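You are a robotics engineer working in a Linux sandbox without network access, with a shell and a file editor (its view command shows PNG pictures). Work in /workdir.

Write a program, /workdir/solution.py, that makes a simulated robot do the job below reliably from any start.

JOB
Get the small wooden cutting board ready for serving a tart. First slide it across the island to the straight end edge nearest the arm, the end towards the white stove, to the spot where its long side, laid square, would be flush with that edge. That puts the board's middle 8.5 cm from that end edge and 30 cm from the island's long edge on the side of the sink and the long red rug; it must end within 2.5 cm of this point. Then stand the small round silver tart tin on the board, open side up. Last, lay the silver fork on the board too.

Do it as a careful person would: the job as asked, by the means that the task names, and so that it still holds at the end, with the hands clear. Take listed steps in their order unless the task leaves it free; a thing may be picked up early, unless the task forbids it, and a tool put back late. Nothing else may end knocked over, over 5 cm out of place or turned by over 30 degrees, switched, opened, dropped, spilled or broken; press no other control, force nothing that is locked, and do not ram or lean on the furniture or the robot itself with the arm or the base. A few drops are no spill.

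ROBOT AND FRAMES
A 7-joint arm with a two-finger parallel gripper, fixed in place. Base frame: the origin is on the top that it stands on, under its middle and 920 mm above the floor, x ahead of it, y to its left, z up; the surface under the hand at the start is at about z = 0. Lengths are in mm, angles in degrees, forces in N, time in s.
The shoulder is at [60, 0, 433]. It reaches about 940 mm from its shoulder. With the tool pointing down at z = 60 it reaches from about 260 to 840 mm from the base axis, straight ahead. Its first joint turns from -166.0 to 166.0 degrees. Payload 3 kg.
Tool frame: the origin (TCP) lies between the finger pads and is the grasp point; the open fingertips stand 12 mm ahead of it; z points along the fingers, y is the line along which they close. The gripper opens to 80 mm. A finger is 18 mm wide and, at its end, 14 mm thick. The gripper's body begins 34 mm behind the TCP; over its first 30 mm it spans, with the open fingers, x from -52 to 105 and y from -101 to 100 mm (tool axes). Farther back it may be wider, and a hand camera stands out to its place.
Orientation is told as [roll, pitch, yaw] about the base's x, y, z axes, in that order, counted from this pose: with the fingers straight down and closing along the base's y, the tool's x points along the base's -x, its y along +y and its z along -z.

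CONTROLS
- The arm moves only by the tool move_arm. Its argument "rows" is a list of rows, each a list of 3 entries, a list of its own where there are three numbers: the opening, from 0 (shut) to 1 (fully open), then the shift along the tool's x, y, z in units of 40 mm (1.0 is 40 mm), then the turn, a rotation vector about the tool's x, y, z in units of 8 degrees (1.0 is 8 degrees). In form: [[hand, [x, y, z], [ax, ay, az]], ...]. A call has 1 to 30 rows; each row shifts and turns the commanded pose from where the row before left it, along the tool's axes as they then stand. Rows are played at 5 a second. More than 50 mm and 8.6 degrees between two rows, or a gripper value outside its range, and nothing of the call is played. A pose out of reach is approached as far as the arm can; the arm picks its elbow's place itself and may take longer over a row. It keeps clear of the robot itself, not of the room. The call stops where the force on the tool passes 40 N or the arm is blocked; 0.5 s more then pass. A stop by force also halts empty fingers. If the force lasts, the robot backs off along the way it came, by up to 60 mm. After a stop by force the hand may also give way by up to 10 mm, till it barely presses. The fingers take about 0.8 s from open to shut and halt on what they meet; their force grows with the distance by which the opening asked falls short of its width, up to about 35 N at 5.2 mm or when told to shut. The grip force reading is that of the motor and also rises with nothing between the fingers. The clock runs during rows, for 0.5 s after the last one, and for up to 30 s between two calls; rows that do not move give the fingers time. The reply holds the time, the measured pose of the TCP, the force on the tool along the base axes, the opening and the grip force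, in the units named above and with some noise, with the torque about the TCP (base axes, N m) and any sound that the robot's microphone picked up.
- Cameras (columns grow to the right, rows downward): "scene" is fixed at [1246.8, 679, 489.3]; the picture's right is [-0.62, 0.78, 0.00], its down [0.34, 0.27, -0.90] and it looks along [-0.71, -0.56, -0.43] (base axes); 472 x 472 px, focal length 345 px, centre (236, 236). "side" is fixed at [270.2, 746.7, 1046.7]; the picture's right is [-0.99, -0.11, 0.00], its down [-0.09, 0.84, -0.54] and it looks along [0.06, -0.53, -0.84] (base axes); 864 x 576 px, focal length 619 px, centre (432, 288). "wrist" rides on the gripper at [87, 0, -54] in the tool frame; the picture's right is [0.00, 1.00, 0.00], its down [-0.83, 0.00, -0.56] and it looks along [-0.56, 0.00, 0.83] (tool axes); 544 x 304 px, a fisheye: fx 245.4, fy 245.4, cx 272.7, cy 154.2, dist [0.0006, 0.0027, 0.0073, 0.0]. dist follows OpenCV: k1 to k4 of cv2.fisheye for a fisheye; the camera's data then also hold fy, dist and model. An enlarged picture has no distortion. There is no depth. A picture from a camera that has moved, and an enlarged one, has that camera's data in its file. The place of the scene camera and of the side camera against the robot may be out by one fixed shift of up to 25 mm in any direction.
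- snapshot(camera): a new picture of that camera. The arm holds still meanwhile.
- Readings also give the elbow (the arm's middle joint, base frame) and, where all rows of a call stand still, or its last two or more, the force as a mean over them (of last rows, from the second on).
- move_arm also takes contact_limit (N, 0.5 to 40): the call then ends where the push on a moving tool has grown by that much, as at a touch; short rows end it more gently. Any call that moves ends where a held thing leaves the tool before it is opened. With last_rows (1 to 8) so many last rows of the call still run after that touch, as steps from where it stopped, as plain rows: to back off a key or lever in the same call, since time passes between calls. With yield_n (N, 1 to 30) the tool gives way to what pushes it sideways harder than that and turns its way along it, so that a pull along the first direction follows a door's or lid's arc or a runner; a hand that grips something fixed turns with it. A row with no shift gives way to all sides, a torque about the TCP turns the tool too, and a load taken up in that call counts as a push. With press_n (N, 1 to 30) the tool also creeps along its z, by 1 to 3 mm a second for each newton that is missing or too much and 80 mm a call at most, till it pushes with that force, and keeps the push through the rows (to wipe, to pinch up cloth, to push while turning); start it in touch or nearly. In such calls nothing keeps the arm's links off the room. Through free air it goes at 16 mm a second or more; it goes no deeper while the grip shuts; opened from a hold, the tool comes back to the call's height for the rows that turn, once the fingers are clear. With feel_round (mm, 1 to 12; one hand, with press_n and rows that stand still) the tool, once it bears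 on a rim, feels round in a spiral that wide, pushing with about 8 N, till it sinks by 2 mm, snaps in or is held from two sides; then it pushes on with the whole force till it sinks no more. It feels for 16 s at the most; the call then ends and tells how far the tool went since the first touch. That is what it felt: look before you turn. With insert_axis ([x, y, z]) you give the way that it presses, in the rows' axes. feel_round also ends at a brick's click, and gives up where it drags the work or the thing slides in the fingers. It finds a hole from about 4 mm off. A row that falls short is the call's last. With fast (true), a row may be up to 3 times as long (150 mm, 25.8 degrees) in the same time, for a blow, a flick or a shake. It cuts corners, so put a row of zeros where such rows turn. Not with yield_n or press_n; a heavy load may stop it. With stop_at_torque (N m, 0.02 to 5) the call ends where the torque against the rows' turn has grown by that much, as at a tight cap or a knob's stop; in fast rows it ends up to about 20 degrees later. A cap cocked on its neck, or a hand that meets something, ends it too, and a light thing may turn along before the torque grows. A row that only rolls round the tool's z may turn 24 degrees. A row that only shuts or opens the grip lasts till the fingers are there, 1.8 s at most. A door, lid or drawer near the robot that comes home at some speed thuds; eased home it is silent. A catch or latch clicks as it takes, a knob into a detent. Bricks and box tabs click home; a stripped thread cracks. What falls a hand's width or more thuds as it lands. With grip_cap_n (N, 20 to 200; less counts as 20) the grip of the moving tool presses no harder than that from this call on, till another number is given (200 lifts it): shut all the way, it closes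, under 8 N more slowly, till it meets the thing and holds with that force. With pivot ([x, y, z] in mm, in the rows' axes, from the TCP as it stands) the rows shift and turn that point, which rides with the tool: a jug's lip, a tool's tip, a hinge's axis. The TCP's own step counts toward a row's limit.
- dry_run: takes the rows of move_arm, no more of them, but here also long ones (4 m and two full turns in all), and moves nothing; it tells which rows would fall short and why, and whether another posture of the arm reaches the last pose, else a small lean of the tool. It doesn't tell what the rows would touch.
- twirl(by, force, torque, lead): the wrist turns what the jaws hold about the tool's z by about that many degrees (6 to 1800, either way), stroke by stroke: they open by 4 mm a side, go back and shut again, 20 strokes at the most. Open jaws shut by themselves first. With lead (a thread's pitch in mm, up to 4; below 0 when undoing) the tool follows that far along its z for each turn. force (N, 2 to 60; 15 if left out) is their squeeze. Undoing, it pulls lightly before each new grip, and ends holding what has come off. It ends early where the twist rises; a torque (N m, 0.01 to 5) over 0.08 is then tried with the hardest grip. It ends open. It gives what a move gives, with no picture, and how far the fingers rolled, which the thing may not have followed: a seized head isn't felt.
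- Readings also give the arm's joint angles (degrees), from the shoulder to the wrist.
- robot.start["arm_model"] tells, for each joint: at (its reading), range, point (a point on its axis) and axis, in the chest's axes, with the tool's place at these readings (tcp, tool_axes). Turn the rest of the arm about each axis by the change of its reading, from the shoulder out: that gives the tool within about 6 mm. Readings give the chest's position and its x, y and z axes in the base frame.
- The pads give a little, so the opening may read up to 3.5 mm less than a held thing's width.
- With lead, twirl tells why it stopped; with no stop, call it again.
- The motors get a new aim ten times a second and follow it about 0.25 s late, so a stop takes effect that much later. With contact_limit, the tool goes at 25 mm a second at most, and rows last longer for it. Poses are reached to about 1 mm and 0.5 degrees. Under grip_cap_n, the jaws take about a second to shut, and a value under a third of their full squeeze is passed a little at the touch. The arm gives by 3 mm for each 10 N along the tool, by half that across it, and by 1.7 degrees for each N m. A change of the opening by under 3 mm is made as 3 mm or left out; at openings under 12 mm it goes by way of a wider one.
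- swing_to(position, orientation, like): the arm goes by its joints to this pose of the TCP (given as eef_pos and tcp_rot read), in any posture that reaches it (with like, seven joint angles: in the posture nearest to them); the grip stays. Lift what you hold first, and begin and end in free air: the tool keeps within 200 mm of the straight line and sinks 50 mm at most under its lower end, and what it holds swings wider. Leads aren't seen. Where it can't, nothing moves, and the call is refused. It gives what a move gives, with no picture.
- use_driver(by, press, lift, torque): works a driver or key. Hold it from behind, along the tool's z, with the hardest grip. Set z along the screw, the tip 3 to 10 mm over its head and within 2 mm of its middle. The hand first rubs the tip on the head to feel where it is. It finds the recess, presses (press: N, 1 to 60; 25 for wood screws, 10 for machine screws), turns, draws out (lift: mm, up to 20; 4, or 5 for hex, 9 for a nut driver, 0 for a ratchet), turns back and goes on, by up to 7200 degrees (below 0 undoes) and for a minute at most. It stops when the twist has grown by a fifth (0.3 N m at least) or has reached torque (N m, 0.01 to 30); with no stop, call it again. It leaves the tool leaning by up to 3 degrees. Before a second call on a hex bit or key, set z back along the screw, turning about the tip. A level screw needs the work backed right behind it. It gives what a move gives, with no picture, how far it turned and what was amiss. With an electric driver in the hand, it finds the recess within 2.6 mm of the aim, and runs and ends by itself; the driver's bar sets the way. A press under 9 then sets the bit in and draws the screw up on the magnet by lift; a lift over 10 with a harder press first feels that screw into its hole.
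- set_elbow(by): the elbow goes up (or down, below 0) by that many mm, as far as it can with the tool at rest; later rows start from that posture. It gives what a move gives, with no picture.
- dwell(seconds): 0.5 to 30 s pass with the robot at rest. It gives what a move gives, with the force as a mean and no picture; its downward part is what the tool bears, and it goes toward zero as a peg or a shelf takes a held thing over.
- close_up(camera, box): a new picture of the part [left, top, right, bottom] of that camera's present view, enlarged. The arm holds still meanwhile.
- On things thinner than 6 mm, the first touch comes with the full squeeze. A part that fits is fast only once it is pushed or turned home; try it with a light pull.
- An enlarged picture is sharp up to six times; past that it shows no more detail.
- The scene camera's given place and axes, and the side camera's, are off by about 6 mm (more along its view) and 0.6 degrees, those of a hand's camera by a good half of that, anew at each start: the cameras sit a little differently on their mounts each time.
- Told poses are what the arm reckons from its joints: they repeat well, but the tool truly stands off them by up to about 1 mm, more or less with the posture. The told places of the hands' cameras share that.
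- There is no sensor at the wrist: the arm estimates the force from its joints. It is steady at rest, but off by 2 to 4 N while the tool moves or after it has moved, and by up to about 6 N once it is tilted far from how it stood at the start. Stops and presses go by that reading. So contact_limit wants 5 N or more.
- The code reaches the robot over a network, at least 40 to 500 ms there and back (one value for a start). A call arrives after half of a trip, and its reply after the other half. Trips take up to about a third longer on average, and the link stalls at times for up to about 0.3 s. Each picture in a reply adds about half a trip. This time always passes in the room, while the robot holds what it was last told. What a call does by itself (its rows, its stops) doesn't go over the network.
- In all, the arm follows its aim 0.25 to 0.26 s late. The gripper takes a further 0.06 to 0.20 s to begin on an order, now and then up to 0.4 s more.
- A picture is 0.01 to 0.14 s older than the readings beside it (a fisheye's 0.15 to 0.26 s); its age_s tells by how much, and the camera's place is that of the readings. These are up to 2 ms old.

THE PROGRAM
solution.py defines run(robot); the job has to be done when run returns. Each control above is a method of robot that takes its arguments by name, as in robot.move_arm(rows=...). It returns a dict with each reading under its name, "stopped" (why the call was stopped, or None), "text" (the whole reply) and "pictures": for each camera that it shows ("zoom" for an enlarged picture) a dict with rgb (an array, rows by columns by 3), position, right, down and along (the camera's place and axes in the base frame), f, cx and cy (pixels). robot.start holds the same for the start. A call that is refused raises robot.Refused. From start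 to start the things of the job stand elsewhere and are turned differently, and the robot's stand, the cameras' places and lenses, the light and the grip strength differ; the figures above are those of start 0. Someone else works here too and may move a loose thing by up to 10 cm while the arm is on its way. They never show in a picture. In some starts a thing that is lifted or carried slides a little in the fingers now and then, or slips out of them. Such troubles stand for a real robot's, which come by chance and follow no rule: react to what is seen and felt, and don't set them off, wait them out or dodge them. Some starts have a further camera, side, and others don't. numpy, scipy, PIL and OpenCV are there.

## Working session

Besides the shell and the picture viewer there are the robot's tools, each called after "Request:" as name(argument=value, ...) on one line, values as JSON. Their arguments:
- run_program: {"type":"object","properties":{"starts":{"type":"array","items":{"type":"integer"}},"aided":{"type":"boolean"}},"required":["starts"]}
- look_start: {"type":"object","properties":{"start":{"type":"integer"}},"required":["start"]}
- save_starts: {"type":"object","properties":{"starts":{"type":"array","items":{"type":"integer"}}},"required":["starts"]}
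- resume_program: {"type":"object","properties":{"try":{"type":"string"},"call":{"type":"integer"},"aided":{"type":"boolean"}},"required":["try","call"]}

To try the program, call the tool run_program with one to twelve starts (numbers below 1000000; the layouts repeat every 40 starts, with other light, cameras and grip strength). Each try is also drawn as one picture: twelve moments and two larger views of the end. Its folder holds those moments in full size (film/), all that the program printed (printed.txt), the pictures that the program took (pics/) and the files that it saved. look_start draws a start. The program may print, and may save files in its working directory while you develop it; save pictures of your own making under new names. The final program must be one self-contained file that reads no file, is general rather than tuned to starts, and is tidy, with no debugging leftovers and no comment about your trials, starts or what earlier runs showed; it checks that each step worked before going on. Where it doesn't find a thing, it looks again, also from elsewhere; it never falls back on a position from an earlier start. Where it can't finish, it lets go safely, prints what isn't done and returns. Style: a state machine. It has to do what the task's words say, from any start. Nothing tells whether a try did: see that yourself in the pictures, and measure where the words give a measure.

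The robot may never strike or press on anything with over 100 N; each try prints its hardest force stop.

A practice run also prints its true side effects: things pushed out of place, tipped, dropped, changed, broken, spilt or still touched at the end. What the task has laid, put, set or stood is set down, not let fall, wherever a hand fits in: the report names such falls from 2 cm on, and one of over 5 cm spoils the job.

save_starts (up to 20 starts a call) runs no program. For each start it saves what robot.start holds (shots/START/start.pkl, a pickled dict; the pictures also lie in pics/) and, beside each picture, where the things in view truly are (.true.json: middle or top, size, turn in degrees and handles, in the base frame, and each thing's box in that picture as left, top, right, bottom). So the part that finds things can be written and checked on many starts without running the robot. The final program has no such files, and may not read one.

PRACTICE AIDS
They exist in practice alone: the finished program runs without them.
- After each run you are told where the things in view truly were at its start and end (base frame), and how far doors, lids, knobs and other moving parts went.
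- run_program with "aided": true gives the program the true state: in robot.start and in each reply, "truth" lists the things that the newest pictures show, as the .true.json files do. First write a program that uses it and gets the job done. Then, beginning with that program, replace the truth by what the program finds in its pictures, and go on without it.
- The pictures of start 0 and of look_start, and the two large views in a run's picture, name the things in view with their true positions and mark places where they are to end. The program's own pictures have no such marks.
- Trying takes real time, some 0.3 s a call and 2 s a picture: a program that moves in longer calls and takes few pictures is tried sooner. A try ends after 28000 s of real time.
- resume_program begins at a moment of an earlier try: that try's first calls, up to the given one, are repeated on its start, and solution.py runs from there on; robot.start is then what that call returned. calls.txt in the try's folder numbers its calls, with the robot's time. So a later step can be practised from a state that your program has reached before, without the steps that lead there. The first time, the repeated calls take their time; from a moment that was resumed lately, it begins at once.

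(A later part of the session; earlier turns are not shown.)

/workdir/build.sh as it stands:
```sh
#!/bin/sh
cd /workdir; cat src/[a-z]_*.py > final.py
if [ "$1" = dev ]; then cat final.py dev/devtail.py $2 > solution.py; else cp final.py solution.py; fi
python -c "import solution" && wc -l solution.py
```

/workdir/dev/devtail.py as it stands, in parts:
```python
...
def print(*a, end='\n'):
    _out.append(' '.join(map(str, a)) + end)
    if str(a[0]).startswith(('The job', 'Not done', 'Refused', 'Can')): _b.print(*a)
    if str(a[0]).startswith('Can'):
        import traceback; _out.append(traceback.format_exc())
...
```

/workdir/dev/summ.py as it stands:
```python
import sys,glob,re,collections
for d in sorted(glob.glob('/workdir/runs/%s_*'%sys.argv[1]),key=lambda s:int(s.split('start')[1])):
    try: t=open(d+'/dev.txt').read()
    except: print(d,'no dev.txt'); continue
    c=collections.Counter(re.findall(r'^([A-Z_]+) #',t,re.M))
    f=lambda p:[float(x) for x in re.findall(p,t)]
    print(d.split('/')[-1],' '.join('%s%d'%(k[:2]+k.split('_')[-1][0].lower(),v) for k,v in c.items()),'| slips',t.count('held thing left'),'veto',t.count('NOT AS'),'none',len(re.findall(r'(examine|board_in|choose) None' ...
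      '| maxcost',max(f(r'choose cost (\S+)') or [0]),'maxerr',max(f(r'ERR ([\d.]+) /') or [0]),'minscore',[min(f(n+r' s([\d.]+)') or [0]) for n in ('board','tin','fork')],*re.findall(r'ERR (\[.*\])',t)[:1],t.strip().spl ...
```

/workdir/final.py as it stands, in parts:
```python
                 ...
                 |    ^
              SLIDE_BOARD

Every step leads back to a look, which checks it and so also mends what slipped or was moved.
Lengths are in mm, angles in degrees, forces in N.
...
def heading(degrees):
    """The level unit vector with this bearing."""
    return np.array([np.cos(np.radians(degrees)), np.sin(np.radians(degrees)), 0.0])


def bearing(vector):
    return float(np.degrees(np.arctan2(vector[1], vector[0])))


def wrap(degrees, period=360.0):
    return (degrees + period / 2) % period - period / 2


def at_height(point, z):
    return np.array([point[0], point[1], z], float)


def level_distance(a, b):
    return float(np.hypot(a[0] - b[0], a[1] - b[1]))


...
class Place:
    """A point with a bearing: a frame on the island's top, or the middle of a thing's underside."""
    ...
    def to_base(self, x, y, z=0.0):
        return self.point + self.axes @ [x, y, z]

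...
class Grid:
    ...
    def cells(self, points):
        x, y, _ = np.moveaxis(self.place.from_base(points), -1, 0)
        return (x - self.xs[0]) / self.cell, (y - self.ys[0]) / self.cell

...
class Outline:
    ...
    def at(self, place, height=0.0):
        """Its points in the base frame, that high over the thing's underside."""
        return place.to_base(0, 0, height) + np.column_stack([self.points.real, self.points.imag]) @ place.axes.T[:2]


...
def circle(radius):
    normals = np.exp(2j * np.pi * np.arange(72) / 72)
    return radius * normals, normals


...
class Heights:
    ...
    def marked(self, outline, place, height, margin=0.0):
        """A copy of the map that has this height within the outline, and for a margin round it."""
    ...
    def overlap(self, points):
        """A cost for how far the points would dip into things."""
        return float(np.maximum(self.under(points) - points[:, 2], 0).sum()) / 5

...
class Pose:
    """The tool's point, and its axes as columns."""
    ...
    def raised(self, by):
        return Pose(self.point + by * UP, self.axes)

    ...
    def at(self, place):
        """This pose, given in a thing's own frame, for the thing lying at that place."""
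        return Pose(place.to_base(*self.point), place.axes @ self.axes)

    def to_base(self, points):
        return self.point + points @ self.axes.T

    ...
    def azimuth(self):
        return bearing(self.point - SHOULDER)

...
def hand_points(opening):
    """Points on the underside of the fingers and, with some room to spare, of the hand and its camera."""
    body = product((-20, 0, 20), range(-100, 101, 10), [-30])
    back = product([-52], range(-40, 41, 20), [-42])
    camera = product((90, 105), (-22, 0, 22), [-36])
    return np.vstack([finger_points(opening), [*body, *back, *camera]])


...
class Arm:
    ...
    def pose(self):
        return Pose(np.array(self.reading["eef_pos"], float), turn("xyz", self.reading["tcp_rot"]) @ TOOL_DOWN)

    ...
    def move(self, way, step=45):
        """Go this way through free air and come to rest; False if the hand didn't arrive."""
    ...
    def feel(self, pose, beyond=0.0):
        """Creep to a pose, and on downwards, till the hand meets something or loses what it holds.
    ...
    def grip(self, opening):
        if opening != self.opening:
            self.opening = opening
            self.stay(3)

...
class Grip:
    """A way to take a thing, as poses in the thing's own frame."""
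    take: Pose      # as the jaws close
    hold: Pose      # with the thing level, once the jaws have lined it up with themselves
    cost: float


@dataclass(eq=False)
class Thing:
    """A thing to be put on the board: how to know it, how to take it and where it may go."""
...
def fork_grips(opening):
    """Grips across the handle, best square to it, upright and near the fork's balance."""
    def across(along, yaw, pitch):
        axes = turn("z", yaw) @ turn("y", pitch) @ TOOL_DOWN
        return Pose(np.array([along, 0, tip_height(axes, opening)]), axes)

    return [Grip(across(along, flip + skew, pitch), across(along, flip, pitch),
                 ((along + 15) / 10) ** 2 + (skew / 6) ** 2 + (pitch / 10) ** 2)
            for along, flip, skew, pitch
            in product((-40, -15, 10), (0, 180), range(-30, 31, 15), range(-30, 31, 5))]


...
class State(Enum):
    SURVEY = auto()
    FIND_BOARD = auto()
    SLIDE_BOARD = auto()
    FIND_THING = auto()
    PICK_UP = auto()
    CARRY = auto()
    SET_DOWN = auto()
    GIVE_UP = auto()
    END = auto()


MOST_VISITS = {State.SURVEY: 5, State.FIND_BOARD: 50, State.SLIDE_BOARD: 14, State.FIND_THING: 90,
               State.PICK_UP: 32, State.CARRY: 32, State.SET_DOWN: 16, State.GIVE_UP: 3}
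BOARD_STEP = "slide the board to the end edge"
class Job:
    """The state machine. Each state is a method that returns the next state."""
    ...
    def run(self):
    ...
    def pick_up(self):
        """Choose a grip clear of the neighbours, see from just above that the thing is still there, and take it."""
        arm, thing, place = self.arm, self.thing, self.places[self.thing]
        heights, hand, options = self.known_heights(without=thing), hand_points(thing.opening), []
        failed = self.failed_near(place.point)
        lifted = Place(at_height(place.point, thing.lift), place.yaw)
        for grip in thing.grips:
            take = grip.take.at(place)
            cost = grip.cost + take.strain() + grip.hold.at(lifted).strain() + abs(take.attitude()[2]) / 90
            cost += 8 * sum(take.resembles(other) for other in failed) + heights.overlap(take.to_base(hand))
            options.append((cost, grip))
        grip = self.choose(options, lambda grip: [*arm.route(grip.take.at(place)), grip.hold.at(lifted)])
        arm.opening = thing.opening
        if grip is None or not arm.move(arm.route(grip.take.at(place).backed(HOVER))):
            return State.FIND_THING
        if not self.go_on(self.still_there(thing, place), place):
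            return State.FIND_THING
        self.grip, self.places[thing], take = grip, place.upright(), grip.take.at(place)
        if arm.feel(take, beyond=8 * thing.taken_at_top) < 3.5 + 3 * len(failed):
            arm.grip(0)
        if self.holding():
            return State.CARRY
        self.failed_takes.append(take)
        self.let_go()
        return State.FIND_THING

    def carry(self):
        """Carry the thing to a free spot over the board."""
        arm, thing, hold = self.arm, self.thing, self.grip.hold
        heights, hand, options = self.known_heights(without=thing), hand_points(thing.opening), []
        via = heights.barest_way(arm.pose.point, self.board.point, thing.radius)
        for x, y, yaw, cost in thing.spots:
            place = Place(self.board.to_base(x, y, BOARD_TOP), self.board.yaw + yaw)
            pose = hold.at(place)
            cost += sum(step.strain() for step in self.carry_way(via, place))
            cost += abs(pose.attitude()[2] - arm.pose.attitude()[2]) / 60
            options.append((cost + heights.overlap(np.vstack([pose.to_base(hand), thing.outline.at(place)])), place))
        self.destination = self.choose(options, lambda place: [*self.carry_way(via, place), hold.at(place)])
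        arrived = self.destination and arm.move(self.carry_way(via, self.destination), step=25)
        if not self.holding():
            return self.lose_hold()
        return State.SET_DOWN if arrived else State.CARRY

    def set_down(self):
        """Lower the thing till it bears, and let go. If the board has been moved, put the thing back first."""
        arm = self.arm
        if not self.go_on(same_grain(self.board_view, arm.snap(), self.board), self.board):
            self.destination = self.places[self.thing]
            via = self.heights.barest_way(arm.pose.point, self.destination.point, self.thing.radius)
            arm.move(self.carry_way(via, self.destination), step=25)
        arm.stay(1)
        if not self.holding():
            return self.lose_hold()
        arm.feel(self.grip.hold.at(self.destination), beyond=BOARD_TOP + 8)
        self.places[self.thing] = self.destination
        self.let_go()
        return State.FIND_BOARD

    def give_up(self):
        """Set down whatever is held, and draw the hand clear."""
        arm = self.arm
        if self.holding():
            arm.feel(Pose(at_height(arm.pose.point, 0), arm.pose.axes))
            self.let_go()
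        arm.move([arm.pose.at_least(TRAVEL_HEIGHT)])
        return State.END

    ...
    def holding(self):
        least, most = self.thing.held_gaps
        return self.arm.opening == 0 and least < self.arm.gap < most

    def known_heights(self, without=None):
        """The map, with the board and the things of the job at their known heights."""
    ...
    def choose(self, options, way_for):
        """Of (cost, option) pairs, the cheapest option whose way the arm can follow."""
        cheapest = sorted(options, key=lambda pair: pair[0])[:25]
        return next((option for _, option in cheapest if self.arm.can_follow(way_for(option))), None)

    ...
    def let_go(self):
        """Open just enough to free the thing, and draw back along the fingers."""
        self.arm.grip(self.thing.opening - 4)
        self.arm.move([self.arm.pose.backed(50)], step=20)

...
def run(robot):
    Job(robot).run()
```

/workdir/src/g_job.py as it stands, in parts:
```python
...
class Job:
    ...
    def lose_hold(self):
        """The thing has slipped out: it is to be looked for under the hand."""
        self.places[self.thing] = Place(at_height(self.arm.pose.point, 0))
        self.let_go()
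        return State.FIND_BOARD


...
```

```bash
cd /workdir; cp final.py dev/final_run028.py; python - <<'E'
import re
def sub(p,a,b):
    s=open(p).read(); assert s.count(a)==1,(p,a,s.count(a)); open(p,'w').write(s.replace(a,b))
sub('src/f_things.py','''    cost: float


@dataclass(eq=False)''','''    cost: float
    balanced: bool = True


@dataclass(eq=False)''')
sub('src/f_things.py','''((along + 15) / 10) ** 2 + (skew / 6) ** 2 + (pitch / 10) ** 2)''','''((along + 15) / 10) ** 2 + (skew / 6) ** 2 + (pitch / 10) ** 2, balanced=along > -30)''')
g='src/g_job.py'
sub(g,'''    PICK_UP = auto()
''','''    PICK_UP = auto()
    BRING_NEARER = auto()
''')
sub(g,'''State.PICK_UP: 32, State.CARRY: 32, State.SET_DOWN: 16, State.GIVE_UP: 3}''','''State.PICK_UP: 32, State.BRING_NEARER: 3, State.CARRY: 32, State.SET_DOWN: 16, State.GIVE_UP: 3}''')
sub(g,'''        if self.holding():
            return State.CARRY
        self.failed_takes.append(take)
        self.let_go()
        return State.FIND_THING
''','''        if not self.holding():
            self.failed_takes.append(take)
            self.let_go()
            return State.FIND_THING
        may_droop = not grip.balanced and level_distance(place.point, self.board.point) > 300
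        retake = may_droop and self.visits[State.BRING_NEARER] < MOST_VISITS[State.BRING_NEARER]
        return State.BRING_NEARER if retake else State.CARRY

    def bring_nearer(self):
        """Held by its end, a thing may droop and drag on a long way. Move it to bare top close by, to take it anew."""
        arm, thing, hold, start = self.arm, self.thing, self.grip.hold, self.arm.pose
        outline = (thing.outline.at(Place(np.zeros(3))) - hold.point) @ hold.axes
        heights, load = self.known_heights(without=thing), np.vstack([outline, hand_points(thing.opening)])
        options = []
        for distance, aside in product((60, 90), range(-50, 51, 25)):
            end = Pose(start.point - distance * heading(start.azimuth() + aside), start.axes)
            swept = np.linspace(start.raised(20).to_base(load), end.to_base(load), 4).reshape(-1, 3)
            options.append((heights.overlap(swept) - distance * np.cos(np.radians(aside)) / 20, end))
        end = self.choose([pair for pair in options if pair[0] < 20], lambda end: [start.raised(20), end.raised(20)])
        if end is None:
            return State.CARRY
        arm.move([start.raised(20), end.raised(20)], step=20)
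        arm.feel(end, beyond=8)
        self.places[thing] = Place(at_height(arm.pose.to_base(outline).mean(axis=0), 0), self.places[thing].yaw)
        self.let_go()
        return State.FIND_THING
''')
sub('src/a_head.py','''                 |    ^
              SLIDE_BOARD
''','''                 |    ^             ^          |
              SLIDE_BOARD           BRING_NEARER
''')
E
cat dev/devtail.py | head -120; sed -n 1,12p src/a_head.py
```

```text
# ======================= development only =======================
import pickle as _pk, time as _time
import builtins as _b
_out = []
def print(*a, end='\n'):
    _out.append(' '.join(map(str, a)) + end)
    if str(a[0]).startswith(('The job', 'Not done', 'Refused', 'Can')): _b.print(*a)
    if str(a[0]).startswith('Can'):
        import traceback; _out.append(traceback.format_exc())
class _Log:
    def __init__(s, robot): s._r = robot; s.start = robot.start; s.Refused = robot.Refused; s.log = [('start', {}, {k: v for k, v in robot.start.items() if k != 'pictures'})]; s.truth = {}; s.note(robot.start); s.t = 0; s.n = 0
    def note(s, x):
        for t in x.get('truth', []) or []: s.truth[t['name']] = t
    def __getattr__(s, name):
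        def call(**k):
            x = getattr(s._r, name)(**k); s.note(x); s.t = x.get('t', s.t); s.n += 1
            s.log.append((name, k, x))
            if name == 'swing_to': print('      swing ->', np.round(x['joint angles']).tolist(), 'miss', (np.array(x['eef_pos']) - k['position']).round(1), 't', x['t'], x['stopped'])
            if name == 'dry_run':
                if 'every row is in reach' not in x['text']: print('      dry:', x['text'][:230].replace('\n', ' '))
            elif x.get('stopped') or 'short' in x['text'] or 'sound' in x['text'] or 'heard' in x['text']:
                if not ('contact_limit' in k and 'as much as was asked' in str(x.get('stopped'))): print('      #%d %s stopped: %s | z %.1f F %s gap %s %s' % (s.n, name, str(x.get('stopped'))[:110], x['eef_pos'][2], x['wrist_force'], x['finger_gap'], [l for l in x['text'].split('\n') if 'short' in l or 'sound' in l or 'heard' in l]))
            return x
        return call
_NAMES = {id(BOARD): 'bread board', id(TIN): 'tart tin', id(FORK): 'silver fork'}
def _err(job, outline, p):
    if p is None: return 'None'
    t = job.robot.truth.get(_NAMES[id(outline)]); g = job.goal.from_base(p.point).round().astype(int).tolist()
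    s = '%s s%.2f at %s yaw %.0f' % (_NAMES[id(outline)], p.score, g, wrap(p.yaw - job.goal.yaw))
    if any(p.lean): s += ' LEAN %.0f' % np.hypot(*p.lean)
    if t: s += ' ERR %.1f / %.1f (tilt %s)' % (level_distance(p.point, t['centre']), wrap(p.yaw - t['yaw'], outline.period) if outline.period else 0, t.get('tilt'))
    return s
def _wrap(cls, name, after):
    f = getattr(cls, name)
    def g(self, *a, **k):
        r = f(self, *a, **k); after(self, r, *a, **k); return r
    setattr(cls, name, g)
def _state(name):
    f = getattr(Job, name)
    def g(self):
        print('%s #%d t=%.0f' % (name.upper(), self.robot.n, self.robot.t)); r = f(self)
        if name == 'survey' and self.goal is not None:
            I = self.robot.truth.get('island end'); print('   mount', self.arm.mount.round(1), 'wood %.2f' % self.heights.least_wood, 'goal', self.goal.point.round(), round(self.goal.yaw, 1), end=' ')
            print('ERR', Place(Place(np.array(I['top']), I['yaw']).to_base(-280.7, 393.9), I['yaw']).from_base(self.goal.point).round(1) if I else '')
        return r
    setattr(Job, name, g)
for _s in State:
    if _s is not State.END: _state(_s.name.lower())
_wrap(Job, 'board_in', lambda j, r, *a, **k: print('   board_in', _err(j, BOARD, r)))
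_wrap(Job, 'examine', lambda j, r, th, *a: print('   examine', _err(j, th.outline, r), a[1]))
_wrap(Job, 'go_on', lambda j, r, ok, p: ok or print('   NOT AS EXPECTED; go on', r))
_wrap(Heights, 'barest_way', lambda h, r, *a: print('   via', [h.goal.from_base(p)[:2].round().tolist() for p in r]))
def _ch(j, r, options, way_for):
    if r is None: print('   choose None'); return
    c = [c for c, o in options if o is r][0]; p = r.take.at(j.places[j.thing]) if isinstance(r, Grip) else r[0] if isinstance(r, tuple) else j.grip.hold.at(r)
    print('   choose cost %.1f (best %.1f)' % (c, min(c for c, _ in options)), 'att', p.attitude().round(), 'strain %.1f' % p.strain(), 'gripcost %.1f' % r.cost if isinstance(r, Grip) else j.board.from_base((r[0] if isinstance(r, tuple) else r).point).round())
_wrap(Job, 'choose', _ch)
_wrap(Arm, 'feel', lambda a, r, *x, **k: print('   feel %.1f' % r, 'q', np.round(a.reading['joint angles']).astype(int).tolist()))
_wrap(Arm, 'grip', lambda a, r, o: print('   grip', o, 'gap', a.gap, 'force', a.reading['gripper_force']))
_wrap(Arm, 'move', lambda a, r, way, **k: r or print('   MOVE FAILED', a.pose.point.round(), way[-1].point.round(), a.reading['joint angles']))
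def run(robot):
    log = _Log(robot); job = Job(log)
    try: job.run()
    except Exception:
        import traceback; print(traceback.format_exc()); _b.print('CRASH')
    finally:
        print('end t=%.0f calls %d' % (log.t, log.n))
        open('dev.txt', 'w').write(''.join(_out))
        _pk.dump((log.log, job.arm.mount, job.goal and (job.goal.point, job.goal.yaw)), open('log.pkl', 'wb'))
"""Slide the cutting board to the island's end edge, then put the tart tin and the fork on it.

Everything is found with the hand camera: its pictures are laid flat on the island's top and
searched for the outlines of the things. The state machine is the class Job, at the end:

    SURVEY -> FIND_BOARD -> FIND_THING -> PICK_UP -> CARRY -> SET_DOWN -> FIND_BOARD ... -> END
                 |    ^             ^          |
              SLIDE_BOARD           BRING_NEARER

Every step leads back to a look, which checks it and so also mends what slipped or was moved.
Lengths are in mm, angles in degrees, forces in N.
"""
```

```bash
cd /workdir; python - <<'E'
def sub(p,a,b):
    s=open(p).read(); assert s.count(a)==1,(p,a,s.count(a)); open(p,'w').write(s.replace(a,b))
sub('src/g_job.py','''        arm.move([start.raised(20), end.raised(20)], step=20)
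''','''        arm.move([start.raised(20), end.raised(20)], step=20)
        if not self.holding():
            return self.lose_hold()
''')
sub('src/a_head.py','''                 |    ^             ^          |
              SLIDE_BOARD           BRING_NEARER
''','''               |     ^             ^       |
              SLIDE_BOARD         BRING_NEARER
''')
sub('dev/devtail.py','''    c = [c for c, o in options if o is r][0]; p =''','''    if isinstance(r, Pose): print('   choose nearer', [round(c) for c, _ in options], (r.point - j.arm.pose.point).round()); return
    c = [c for c, o in options if o is r][0]; p =''')
E
./build.sh dev
```

```text
1293 solution.py
```

Request:
run_program(starts=[110,70,71,73,230,151], aided=true)

```text
start 110: the program ran to its end; ended at 306 s after 151 calls; force stops 0; side effects: none; picture: runs/029_start110/film.png
truly, at the start (base frame, mm): bread board middle [182.0, 390.0, 11.0], turned -45.0 degrees; island end top [389.0, 92.0, 0.0], turned -45.0 degrees; tart tin middle [835.0, -36.0, 12.0], turned 117.0 degrees; silver fork middle [887.0, -135.0, 5.0], turned 42.0 degrees; dish cloth middle [469.0, 170.0, 1.0], its own corners [[304.0, 161.0, 1.0], [472.0, 8.0, 1.0], [627.0, 177.0, 1.0], [459.0, 330.0, 1.0]], 100% lying open
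truly, at the end (base frame, mm): bread board middle [469.0, 567.0, 11.0], turned -45.0 degrees; island end top [389.0, 92.0, 0.0], turned -45.0 degrees; tart tin middle [452.0, 610.0, 34.0], turned -154.0 degrees; silver fork middle [433.0, 529.0, 27.0], turned 135.0 degrees; dish cloth middle [469.0, 170.0, 1.0], its own corners [[304.0, 161.0, 1.0], [472.0, 8.0, 1.0], [627.0, 177.0, 1.0], [459.0, 330.0, 1.0]], 100% lying open
truly, parts that move: top island drawer slides from 0 (shut) to 390 (open) mm: 0 at the start, 0 to 0 on the way, 0 at the end; second island drawer slides from 0 (shut) to 390 (open) mm: 0 at the start, 0 to 0 on the way, 0 at the end
The job is done.

start 70: the program ran to its end; ended at 271 s after 162 calls; force stops 0; side effects: none; picture: runs/029_start70/film.png
truly, at the start (base frame, mm): bread board middle [182.0, 390.0, 11.0], turned -45.0 degrees; island end top [389.0, 92.0, 0.0], turned -45.0 degrees; tart tin middle [835.0, -36.0, 12.0], turned 117.0 degrees; silver fork middle [887.0, -135.0, 5.0], turned 42.0 degrees; dish cloth middle [469.0, 170.0, 1.0], its own corners [[304.0, 161.0, 1.0], [472.0, 8.0, 1.0], [627.0, 177.0, 1.0], [459.0, 330.0, 1.0]], 100% lying open; wooden spoon middle [672.0, 64.0, 4.0], turned 40.0 degrees; walnut middle [591.0, -119.0, 13.0], turned -58.0 degrees; walnut middle [789.0, 65.0, 13.0], turned -52.0 degrees; walnut middle [867.0, 115.0, 13.0], turned -46.0 degrees
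truly, at the end (base frame, mm): bread board middle [470.0, 568.0, 11.0], turned -46.0 degrees; island end top [389.0, 92.0, 0.0], turned -45.0 degrees; tart tin middle [452.0, 608.0, 34.0], turned -174.0 degrees; silver fork middle [438.0, 524.0, 27.0], turned 134.0 degrees; dish cloth middle [469.0, 170.0, 1.0], its own corners [[304.0, 161.0, 1.0], [472.0, 8.0, 1.0], [627.0, 177.0, 1.0], [459.0, 330.0, 1.0]], 100% lying open
truly, parts that move: second island drawer slides from 0 (shut) to 390 (open) mm: 0 at the start, 0 to 0 on the way, 0 at the end
The job is done.

start 71: the program ran to its end; ended at 213 s after 128 calls; force stops 0; side effects: none; picture: runs/029_start71/film.png
truly, at the start (base frame, mm): bread board middle [49.0, 380.0, 11.0], turned -45.0 degrees; island end top [354.0, 127.0, 0.0], turned -45.0 degrees; tart tin middle [730.0, -12.0, 12.0], turned -153.0 degrees; silver fork middle [899.0, -70.0, 5.0], turned 33.0 degrees; walnut middle [556.0, -84.0, 13.0], turned -58.0 degrees; silver soup spoon middle [672.0, -177.0, 4.0], turned -40.0 degrees; cake plate middle [504.0, -277.0, 17.0], turned -45.0 degrees; cake plate middle [504.0, -277.0, 10.0], turned -45.0 degrees; wooden spoon middle [636.0, 99.0, 4.0], turned 40.0 degrees; walnut middle [754.0, 101.0, 13.0], turned -52.0 degrees; dish cloth middle [434.0, 206.0, 1.0], its own corners [[268.0, 196.0, 1.0], [436.0, 44.0, 1.0], [591.0, 212.0, 1.0], [423.0, 365.0, 1.0]], 100% lying open; knob middle [149.0, -205.0, 275.0], turned -45.0 degrees; walnut middle [831.0, 151.0, 13.0], turned -46.0 degrees; kitchen roll middle [149.0, -205.0, 125.0], turned -45.0 degrees
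truly, at the end (base frame, mm): bread board middle [433.0, 606.0, 11.0], turned -46.0 degrees; island end top [354.0, 127.0, 0.0], turned -45.0 degrees; tart tin middle [416.0, 655.0, 34.0], turned -103.0 degrees; silver fork middle [401.0, 566.0, 27.0], turned 135.0 degrees; dish cloth middle [434.0, 206.0, 1.0], its own corners [[268.0, 196.0, 1.0], [436.0, 44.0, 1.0], [591.0, 212.0, 1.0], [423.0, 365.0, 1.0]], 100% lying open
truly, parts that move: top island drawer slides from 0 (shut) to 390 (open) mm: 0 at the start, 0 to 0 on the way, 0 at the end; bowl drawer slides from 0 (shut) to 390 (open) mm: 0 at the start, 0 to 0 on the way, 0 at the end; second island drawer slides from 0 (shut) to 390 (open) mm: 0 at the start, 0 to 0 on the way, 0 at the end
The job is done.

start 73: the program ran to its end; ended at 250 s after 130 calls; force stops 0; side effects: none; picture: runs/029_start73/film.png
truly, at the start (base frame, mm): bread board middle [235.0, 489.0, 11.0], turned -45.0 degrees; island end top [354.0, 127.0, 0.0], turned -45.0 degrees; tart tin middle [809.0, -92.0, 12.0], turned -70.0 degrees; silver fork middle [890.0, 25.0, 5.0], turned -52.0 degrees; dish cloth middle [434.0, 206.0, 1.0], its own corners [[268.0, 196.0, 1.0], [436.0, 44.0, 1.0], [591.0, 212.0, 1.0], [423.0, 365.0, 1.0]], 100% lying open
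truly, at the end (base frame, mm): bread board middle [434.0, 606.0, 11.0], turned -45.0 degrees; island end top [354.0, 127.0, 0.0], turned -45.0 degrees; tart tin middle [419.0, 649.0, 34.0], turned -9.0 degrees; silver fork middle [392.0, 560.0, 27.0], turned -45.0 degrees; dish cloth middle [434.0, 206.0, 1.0], its own corners [[268.0, 196.0, 1.0], [436.0, 44.0, 1.0], [591.0, 212.0, 1.0], [423.0, 365.0, 1.0]], 100% lying open
truly, parts that move: second island drawer slides from 0 (shut) to 390 (open) mm: 0 at the start, 0 to 0 on the way, 0 at the end
The job is done.

start 230: the program ran to its end; ended at 199 s after 121 calls; force stops 0; side effects: none; picture: runs/029_start230/film.png
truly, at the start (base frame, mm): bread board middle [182.0, 390.0, 11.0], turned -45.0 degrees; island end top [389.0, 92.0, 0.0], turned -45.0 degrees; tart tin middle [835.0, -36.0, 12.0], turned 117.0 degrees; silver fork middle [887.0, -135.0, 5.0], turned 42.0 degrees; dish cloth middle [469.0, 170.0, 1.0], its own corners [[304.0, 161.0, 1.0], [472.0, 8.0, 1.0], [627.0, 177.0, 1.0], [459.0, 330.0, 1.0]], 100% lying open; top island drawer middle [160.0, 406.0, -174.0], slid to 0.0 (shut 0.0, open 390.0); wooden spoon middle [672.0, 64.0, 4.0], turned 40.0 degrees
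truly, at the end (base frame, mm): bread board middle [469.0, 572.0, 11.0], turned -45.0 degrees; island end top [389.0, 92.0, 0.0], turned -45.0 degrees; tart tin middle [454.0, 614.0, 34.0], turned 163.0 degrees; silver fork middle [435.0, 533.0, 27.0], turned 135.0 degrees; dish cloth middle [469.0, 170.0, 1.0], its own corners [[304.0, 161.0, 1.0], [472.0, 8.0, 1.0], [627.0, 177.0, 1.0], [459.0, 330.0, 1.0]], 100% lying open
truly, parts that move: top island drawer slides from 0 (shut) to 390 (open) mm: 0 at the start, 0 to 0 on the way, 0 at the end; second island drawer slides from 0 (shut) to 390 (open) mm: 0 at the start, 0 to 0 on the way, 0 at the end
The job is done.

start 151: the program ran to its end; ended at 197 s after 110 calls; force stops 1, the hardest at 40 N; side effects: none; picture: runs/029_start151/film.png
truly, at the start (base frame, mm): bread board middle [49.0, 380.0, 11.0], turned -45.0 degrees; island end top [354.0, 127.0, 0.0], turned -45.0 degrees; tart tin middle [730.0, -12.0, 12.0], turned -153.0 degrees; silver fork middle [899.0, -70.0, 5.0], turned 33.0 degrees; walnut middle [556.0, -84.0, 13.0], turned -58.0 degrees; wooden spoon middle [636.0, 99.0, 4.0], turned 40.0 degrees; walnut middle [754.0, 101.0, 13.0], turned -52.0 degrees; silver soup spoon middle [672.0, -177.0, 4.0], turned -40.0 degrees; dish cloth middle [434.0, 206.0, 1.0], its own corners [[268.0, 196.0, 1.0], [436.0, 44.0, 1.0], [591.0, 212.0, 1.0], [423.0, 365.0, 1.0]], 100% lying open; cake plate middle [504.0, -277.0, 17.0], turned -45.0 degrees; cake plate middle [504.0, -277.0, 10.0], turned -45.0 degrees; walnut middle [831.0, 151.0, 13.0], turned -46.0 degrees
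truly, at the end (base frame, mm): bread board middle [434.0, 606.0, 11.0], turned -45.0 degrees; island end top [354.0, 127.0, 0.0], turned -45.0 degrees; tart tin middle [419.0, 653.0, 34.0], turned -102.0 degrees; silver fork middle [401.0, 563.0, 27.0], turned 136.0 degrees; dish cloth middle [434.0, 206.0, 1.0], its own corners [[268.0, 196.0, 1.0], [436.0, 44.0, 1.0], [591.0, 212.0, 1.0], [423.0, 365.0, 1.0]], 100% lying open
truly, parts that move: bowl drawer slides from 0 (shut) to 390 (open) mm: 0 at the start, 0 to 0 on the way, 0 at the end; second island drawer slides from 0 (shut) to 390 (open) mm: 0 at the start, 0 to 0 on the way, 0 at the end
The job is done.
```

```bash
cd /workdir; python dev/summ.py 029; for s in 110 70 71 73 230 151; do echo "== $s"; sed -n '/examine silver/,$p' runs/029_start$s/dev.txt | grep -v -e '^FIND_' -e board_in -e 'examine tart' -e 'grip 30' -e '   via' | cut -c1-150; done
```

```text
029_start70 SUs1 FIb6 SLb2 FIt10 PIu6 CAc3 SEd2 BRn1 | slips 1 veto 3 none 1 dry 0 movefail 0 otherstops 0 | maxcost 53.2 maxerr 3.3 minscore [0.78, 0.83, 0.39] [0.4 0.8 0. ] The job is done. end t=270 calls 162
029_start71 SUs1 FIb6 SLb2 FIt8 PIu4 CAc3 SEd2 BRn1 | slips 1 veto 0 none 0 dry 0 movefail 0 otherstops 0 | maxcost 23.7 maxerr 7.6 minscore [0.77, 0.79, 0.74] [-6.6  5.2  0. ] The job is done. end t=212 calls 128
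029_start73 SUs1 FIb7 SLb1 FIt9 PIu5 CAc4 SEd2 BRn1 | slips 3 veto 0 none 0 dry 0 movefail 0 otherstops 0 | maxcost 25.7 maxerr 2.6 minscore [0.71, 0.88, 0.82] [-1.6  0.7  0. ] The job is done. end t=248 calls 130
029_start110 SUs1 FIb7 SLb2 FIt10 PIu6 CAc4 SEd2 BRn1 | slips 2 veto 0 none 0 dry 0 movefail 0 otherstops 0 | maxcost 57.7 maxerr 2.6 minscore [0.7, 0.87, 0.69] [-0.1  0.1  0. ] The job is done. end t=304 calls 151
029_start151 SUs1 FIb5 SLb2 FIt6 PIu3 CAc2 SEd2 BRn1 | slips 0 veto 0 none 0 dry 0 movefail 0 otherstops 1 | maxcost 21.1 maxerr 3.9 minscore [0.71, 0.79, 0.82] [-2.5  1.5  0. ] The job is done. end t=195 calls 110
029_start230 SUs1 FIb6 SLb2 FIt8 PIu5 CAc3 SEd2 BRn1 | slips 1 veto 2 none 1 dry 0 movefail 0 otherstops 0 | maxcost 50.9 maxerr 2.7 minscore [0.76, 0.85, 0.58] [0.6 1.4 0. ] The job is done. end t=197 calls 121
== 110
   examine silver fork s0.75 at [793, -200, 0] yaw 87 ERR 1.9 / -0.5 (tilt 0) 0
PICK_UP #89 t=180
   choose cost 50.2 (best 50.2) att [ 10. -23.  23.] strain 1.9 gripcost 37.5
   feel 0.0 q [-17, 84, 9, 52, 8, 22, -37]
   grip 0 gap 0.0 force 18.0
   examine silver fork s0.69 at [799, -207, 0] yaw 85 ERR 2.4 / -0.4 (tilt 0) 35
PICK_UP #100 t=201
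   choose cost 57.7 (best 57.7) att [ 18. -24.  36.] strain 3.3 gripcost 21.5
   feel 0.1 q [-24, 85, 19, 51, 10, 24, -58]
   grip 0 gap 12.7 force 23.4
BRING_NEARER #105 t=213
   choose nearer [18] [-42.  80.   0.]
   feel -0.3 q [-23, 74, 20, 77, 11, 8, -56]
   examine silver fork s0.84 at [724, -183, 0] yaw 69 ERR 1.8 / -0.6 (tilt 0) 0
PICK_UP #113 t=226
   choose cost 2.6 (best 2.6) att [  8. -13.  30.] strain 0.0 gripcost 2.2
   feel -0.1 q [-10, 78, 6, 59, 6, 31, -38]
   grip 0 gap 10.1 force 23.5
CARRY #118 t=239
   choose cost 0.9 (best 0.9) att [15. -2. 81.] strain 0.0 [ -0. -52.  22.]
      #120 move_arm stopped: stopped in row 4: the held thing left the tool; the commanded pose is now the measured one | z 67.2 F [-1.4, 0.6, 1.4] ga
   MOVE FAILED [826. -74.  67.] [443. 519.  68.] [-10.7, 66.5, 6.0, 72.7, 5.8, 27.9, -38.5]
   examine silver fork s0.84 at [721, -185, 0] yaw 69 ERR 2.6 / -0.4 (tilt 0) 0
PICK_UP #130 t=261
   choose cost 1.4 (best 1.4) att [ 5. -9. 29.] strain 0.1 gripcost 1.0
   feel 0.0 q [-9, 79, 5, 55, 1, 37, -33]
   grip 0 gap 10.1 force 23.3
CARRY #135 t=273
   choose cost 0.9 (best 0.9) att [10. -1. 81.] strain 0.0 [ -0. -52.  22.]
SET_DOWN #138 t=283
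   feel 0.3 q [25, 61, 28, 96, -30, 29, -69]
   examine silver fork s0.86 at [1, -54, 22] yaw 180 ERR 2.4 / -0.3 (tilt 0) 0
The job is done.
end t=304 calls 151
== 70
   examine silver fork s0.40 at [791, -204, 0] yaw 87 ERR 2.4 / 0.2 (tilt 0) 0
PICK_UP #74 t=128
   choose cost 51.5 (best 51.5) att [ 12. -27.  24.] strain 0.0 gripcost 40.2
   NOT AS EXPECTED; go on False
   examine silver fork s0.40 at [791, -204, 0] yaw 87 ERR 2.2 / 0.2 (tilt 0) 0
PICK_UP #80 t=136
   choose cost 51.6 (best 51.6) att [ 12. -27.  24.] strain 0.0 gripcost 40.2
   NOT AS EXPECTED; go on True
   feel 0.2 q [-21, 83, 15, 58, 7, 15, -41]
   grip 0 gap 0.0 force 30.7
   examine None 35
   examine silver fork s0.39 at [795, -205, 0] yaw 84 ERR 3.3 / -2.9 (tilt 0) 0
PICK_UP #107 t=180
   choose cost 53.2 (best 53.2) att [ 15. -20.  36.] strain 7.0 gripcost 18.8
   NOT AS EXPECTED; go on True
   feel 0.1 q [-21, 86, 14, 48, 7, 29, -51]
   grip 0 gap 12.6 force 40.1
BRING_NEARER #112 t=191
   choose nearer [9, 14, 6, 17] [-43.  79.   0.]
   feel -0.3 q [-19, 72, 15, 76, 8, 13, -48]
   examine silver fork s0.63 at [720, -181, 0] yaw 69 ERR 1.8 / -0.1 (tilt 0) 0
PICK_UP #120 t=202
   choose cost 2.2 (best 2.2) att [ 5. -9. 29.] strain 0.9 gripcost 1.0
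   feel 0.2 q [-8, 80, 4, 54, 2, 38, -34]
   grip 0 gap 10.1 force 39.6
CARRY #125 t=213
   choose cost 0.8 (best 0.8) att [10. -2. 80.] strain 0.0 [ -0. -52.  22.]
      #127 move_arm stopped: stopped in row 13: the held thing left the tool; the commanded pose is now the measured one | z 67.8 F [-0.9, -1.8, -0.7]
   MOVE FAILED [687.   1.  68.] [442. 520.  67.] [-8.0, 48.0, 7.4, 110.3, 1.2, 13.7, -37.0]
   examine silver fork s0.69 at [584, -249, 0] yaw 69 ERR 1.7 / -0.1 (tilt 0) 0
PICK_UP #141 t=233
   choose cost 0.3 (best 0.3) att [ 0.  0. 26.] strain 0.0 gripcost 0.0
   feel 0.3 q [-4, 57, 2, 98, -3, 25, -24]
   grip 0 gap 10.1 force 40.0
CARRY #146 t=245
   choose cost 0.9 (best 0.9) att [ 0.  0. 80.] strain 0.0 [ -0. -52.  22.]
SET_DOWN #149 t=253
   feel 1.0 q [33, 59, 21, 96, -35, 32, -59]
   examine silver fork s0.61 at [8, -55, 22] yaw 180 ERR 1.8 / 0.8 (tilt 0) 0
The job is done.
end t=270 calls 162
== 71
   examine silver fork s0.74 at [811, -157, 0] yaw 78 ERR 6.6 / 0.8 (tilt 0) 0
PICK_UP #75 t=126
   choose cost 23.7 (best 23.7) att [ 11. -23.  25.] strain 4.6 gripcost 18.8
   feel 0.8 q [-14, 85, 12, 50, 4, 24, -36]
   grip 0 gap 12.2 force 33.7
BRING_NEARER #80 t=136
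   choose nearer [2, -3, -3, 14, -4, 1] [-89.  10.   0.]
   feel -0.5 q [-20, 68, 15, 88, 4, 4, -40]
   examine silver fork s0.83 at [746, -214, 0] yaw 64 ERR 7.4 / 0.5 (tilt 0) 0
PICK_UP #88 t=147
   choose cost 0.3 (best 0.3) att [ 0.  0. 25.] strain 0.0 gripcost 0.0
   feel 0.9 q [-6, 76, 2, 57, -2, 46, -24]
   grip 0 gap 9.5 force 33.9
CARRY #93 t=156
   choose cost 0.9 (best 0.9) att [ 0.  0. 76.] strain 0.0 [  0. -52.  22.]
      #95 move_arm stopped: stopped in row 4: the held thing left the tool; the commanded pose is now the measured one | z 64.9 F [-0.8, 1.7, -1.6] ga
   MOVE FAILED [801. -63.  65.] [405. 564.  66.] [-5.9, 66.9, 1.5, 67.6, -2.1, 45.4, -23.5]
   examine silver fork s0.83 at [744, -215, 0] yaw 63 ERR 7.2 / 0.3 (tilt 0) 0
PICK_UP #106 t=176
   choose cost 0.3 (best 0.3) att [ 0.  0. 23.] strain 0.0 gripcost 0.0
   feel 1.1 q [-6, 76, 2, 58, -3, 46, -22]
   grip 0 gap 9.5 force 33.8
CARRY #111 t=186
   choose cost 0.9 (best 0.9) att [ 0.  0. 76.] strain 0.0 [  0. -52.  22.]
SET_DOWN #115 t=196
   feel 1.1 q [37, 61, 23, 91, -35, 35, -56]
   examine silver fork s0.84 at [2, -53, 22] yaw -180 ERR 7.6 / 1.1 (tilt 0) 0
The job is done.
end t=212 calls 128
== 73
   examine silver fork s0.83 at [735, -86, 0] yaw -7 ERR 1.2 / -0.2 (tilt 0) 0
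PICK_UP #91 t=170
   choose cost 25.7 (best 25.7) att [-20. -23. 139.] strain 2.1 gripcost 21.5
   feel 0.2 q [12, 83, -11, 52, -26, 27, -109]
   grip 0 gap 12.7 force 41.7
BRING_NEARER #96 t=185
   choose nearer [8, 0, 0, 1] [-52. -29.   0.]
      #98 move_arm stopped: stopped in row 7: the held thing left the tool; the commanded pose is now the measured one | z 35.2 F [-0.9, 0.6, 0.2] gap
   MOVE FAILED [812.  29.  35.] [812.  29.  35.] [14.7, 68.9, -16.0, 78.9, -30.6, 14.1, -102.7]
   examine silver fork s0.82 at [725, -104, 0] yaw 8 ERR 1.2 / 0.2 (tilt 0) 0
PICK_UP #108 t=205
   choose cost 8.0 (best 8.0) att [-16. -19. 141.] strain 0.2 gripcost 6.2
   feel 0.0 q [8, 81, -7, 55, -22, 28, -117]
   grip 0 gap 10.1 force 41.4
CARRY #113 t=219
   choose cost 1.8 (best 1.8) att [-24.   7.  74.] strain 0.0 [ -0. -62.  22.]
SET_DOWN #117 t=229
   feel 0.2 q [73, 61, -9, 85, -21, 46, -52]
   examine silver fork s0.84 at [3, -62, 22] yaw 0 ERR 0.3 / 0.4 (tilt 0) 0
The job is done.
end t=248 calls 130
== 230
   examine silver fork s0.59 at [793, -201, 0] yaw 86 ERR 2.7 / -1.0 (tilt 0) 0
PICK_UP #93 t=154
   choose cost 50.9 (best 50.9) att [  9. -23.  22.] strain 2.9 gripcost 37.5
   NOT AS EXPECTED; go on False
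   examine silver fork s0.58 at [793, -201, 0] yaw 86 ERR 2.1 / -1.0 (tilt 0) 0
PICK_UP #99 t=160
   choose cost 50.9 (best 50.9) att [ 18. -24.  37.] strain 4.0 gripcost 21.5
   feel -0.4 q [-20, 85, 14, 50, 19, 25, -63]
   grip 0 gap 12.4 force 38.3
BRING_NEARER #104 t=170
   choose None
CARRY #104 t=170
   choose cost 1.7 (best 1.7) att [30. -3. 83.] strain 0.0 [  0. -52.  22.]
SET_DOWN #108 t=181
   feel -0.2 q [14, 66, 35, 96, -5, 30, -99]
   examine silver fork s0.78 at [-1, -51, 22] yaw 179 ERR 1.9 / -0.7 (tilt 0) 0
The job is done.
end t=197 calls 121
== 151
   examine silver fork s0.82 at [808, -147, 0] yaw 78 ERR 3.2 / 0.1 (tilt 0) 0
PICK_UP #76 t=136
   choose cost 21.1 (best 21.1) att [ 10. -23.  24.] strain 2.1 gripcost 18.8
      #80 move_arm stopped: stopped in row 16: the force on the tool passed its limit at 40 N (the readings are from after the stop); the  | z 15.1 F 
   feel 0.4 q [-11, 83, 7, 52, 12, 23, -40]
   grip 0 gap 12.5 force 31.0
BRING_NEARER #81 t=147
   choose nearer [3, -3, -3, 9, -3, 7] [-89.  10.   0.]
   feel -0.2 q [-17, 67, 13, 88, 14, 4, -46]
   examine silver fork s0.87 at [747, -206, 0] yaw 62 ERR 3.1 / -0.5 (tilt 0) 0
PICK_UP #89 t=158
   choose cost 0.3 (best 0.3) att [ 0.  0. 23.] strain 0.0 gripcost 0.0
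   feel 0.6 q [-4, 76, -3, 59, 5, 46, -25]
   grip 0 gap 9.9 force 31.3
CARRY #94 t=168
   choose cost 0.9 (best 0.9) att [ 0.  0. 77.] strain 0.0 [  0. -52.  22.]
SET_DOWN #97 t=178
   feel 1.4 q [42, 59, 18, 93, -29, 33, -60]
   examine silver fork s0.87 at [4, -53, 22] yaw -179 ERR 3.9 / -0.4 (tilt 0) 0
The job is done.
end t=195 calls 110
```

```bash
cd /workdir; cat > dev/replay.py <<'E'
import pickle,sys,numpy as np,cv2,json,glob
sys.path.insert(0,'/workdir'); import final as F
class Done(BaseException): pass
class Fake:
    class Refused(Exception): pass
    def __init__(s,d): s.L=pickle.load(open(d+'/log.pkl','rb'))[0]; s.start=s.L[0][2]; s.i=0
    def __getattr__(s,n):
        def call(**k):
            s.i+=1
            if s.i>=len(s.L) or s.L[s.i][0]!=n: print('diverged',s.i,n); raise Done
            return s.L[s.i][2]
        return call
if __name__=='__main__':
    ims=[]
    for d in sys.argv[1:]:
        r=Fake(d); j=F.Job(r)
        def stop(): raise Done
        j.bring_nearer=stop
        try: j.run()
        except Done: pass
        h=j.known_heights(without=j.thing); im=cv2.cvtColor(np.clip(h.map*7,0,255).astype(np.uint8),cv2.COLOR_GRAY2BGR)
        for c,rw in zip(*h.grid.cells(j.thing.outline.at(j.places[j.thing]))): cv2.circle(im,(int(c),int(rw)),1,(0,0,255),-1)
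        c,rw=h.grid.cells(F.at_height(F.SHOULDER,0)); cv2.circle(im,(int(c),int(rw)),4,(0,255,0),-1)
        ims.append(im[::-1])
    cv2.imwrite('dev/map_nearer.png',np.vstack(ims))
E
python dev/replay.py runs/029_start230 runs/029_start110
```

```text
(no output)
```

View /workdir/dev/map_nearer.png

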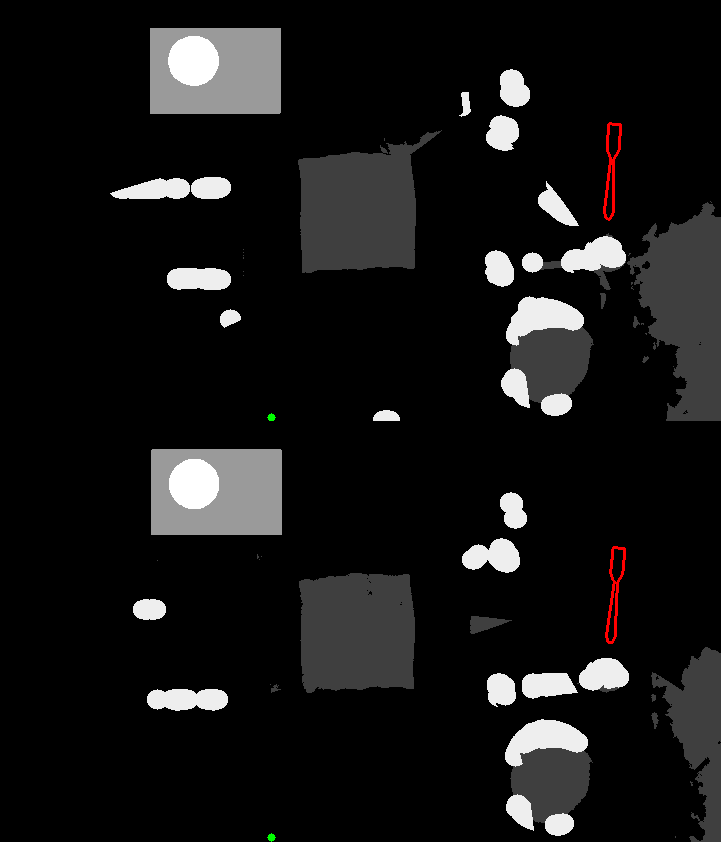

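```bash
cd /workdir; grep 'examine tart' runs/029_start230/dev.txt; python - <<'E'
def sub(p,a,b):
    s=open(p).read(); assert s.count(a)==1,(p,a,s.count(a)); open(p,'w').write(s.replace(a,b))
sub('src/g_job.py','''        may_droop = not''','''        self.heights = self.heights.marked(thing.outline, place, 0, 28)
        may_droop = not''')
sub('src/g_job.py','range(-50, 51, 25)','range(-60, 61, 20)')
E
./build.sh dev; python dev/replay.py runs/029_start230 runs/029_start110; python - <<'E'
import sys; sys.path.insert(0,'/workdir/dev'); sys.path.insert(0,'/workdir')
from replay import *
for d in ['runs/029_start230','runs/029_start110','runs/029_start70','runs/029_start73']:
    r=Fake(d); j=F.Job(r); ch=j.choose
    def choose(o,w):
        if not o or isinstance(o[0][1],F.Pose): print(d,[round(c) for c,_ in o]); raise Done
        return ch(o,w)
    j.choose=choose
    try: j.run()
    except Done: pass
E
```

```text
   examine tart tin s0.88 at [686, -170, 0] yaw 0 ERR 0.3 / 0.0 (tilt 0) 0
   examine tart tin s0.90 at [713, -245, 0] yaw 0 ERR 0.7 / 0.0 (tilt 0) 0
   examine tart tin s0.89 at [182, -37, 0] yaw 0 ERR 0.8 / 0.0 (tilt 0) 0
   examine tart tin s0.86 at [-44, 19, 22] yaw 0 ERR 0.8 / 0.0 (tilt 0) 0
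   examine tart tin s0.85 at [-44, 19, 22] yaw 0 ERR 0.8 / 0.0 (tilt 0) 0
1294 solution.py
diverged 96 move_arm
diverged 96 move_arm
runs/029_start110 [18]
runs/029_start70 [9, 8, 18, 6, 7]
runs/029_start73 [7, -2, -2, -2, -1, -3, -2]
```

```bash
cd /workdir; sed -i 's/range(-60, 61, 20)/range(-75, 76, 15)/' src/g_job.py; ./build.sh dev; python - <<'E'
import sys; sys.path.insert(0,'/workdir/dev'); sys.path.insert(0,'/workdir')
from replay import *
for d in ['runs/029_start110','runs/029_start70','runs/029_start73','runs/029_start71']:
    r=Fake(d); j=F.Job(r); ch=j.choose
    def choose(o,w):
        if not o or isinstance(o[0][1],F.Pose): print(d,[(round(c),round(F.wrap(F.bearing(j.arm.pose.point-e.point)-j.arm.pose.azimuth()))) for c,e in o]); raise Done
        return ch(o,w)
    j.choose=choose
    try: j.run()
    except Done: pass
E
```

```text
1294 solution.py
runs/029_start110 [(20, -75), (14, -75), (18, -60), (17, -45)]
runs/029_start70 [(8, -75), (9, -60), (9, -45), (8, -30), (4, -75), (6, -60), (5, -45), (7, -30)]
runs/029_start73 [(7, -45), (-2, 15), (-3, 30), (-2, 45), (-2, 60), (-1, 75), (-1, 15), (-4, 30), (-3, 45), (-2, 60), (-1, 75)]
runs/029_start71 [(-1, -75), (-2, -60), (-2, -45), (-3, -30), (-3, -15), (-3, 0), (-3, 15), (4, 30), (14, 45), (-1, -75), (-2, -60), (-3, -45), (-4, -30), (-4, -15), (-4, 0), (-4, 15), (12, 30)]
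```

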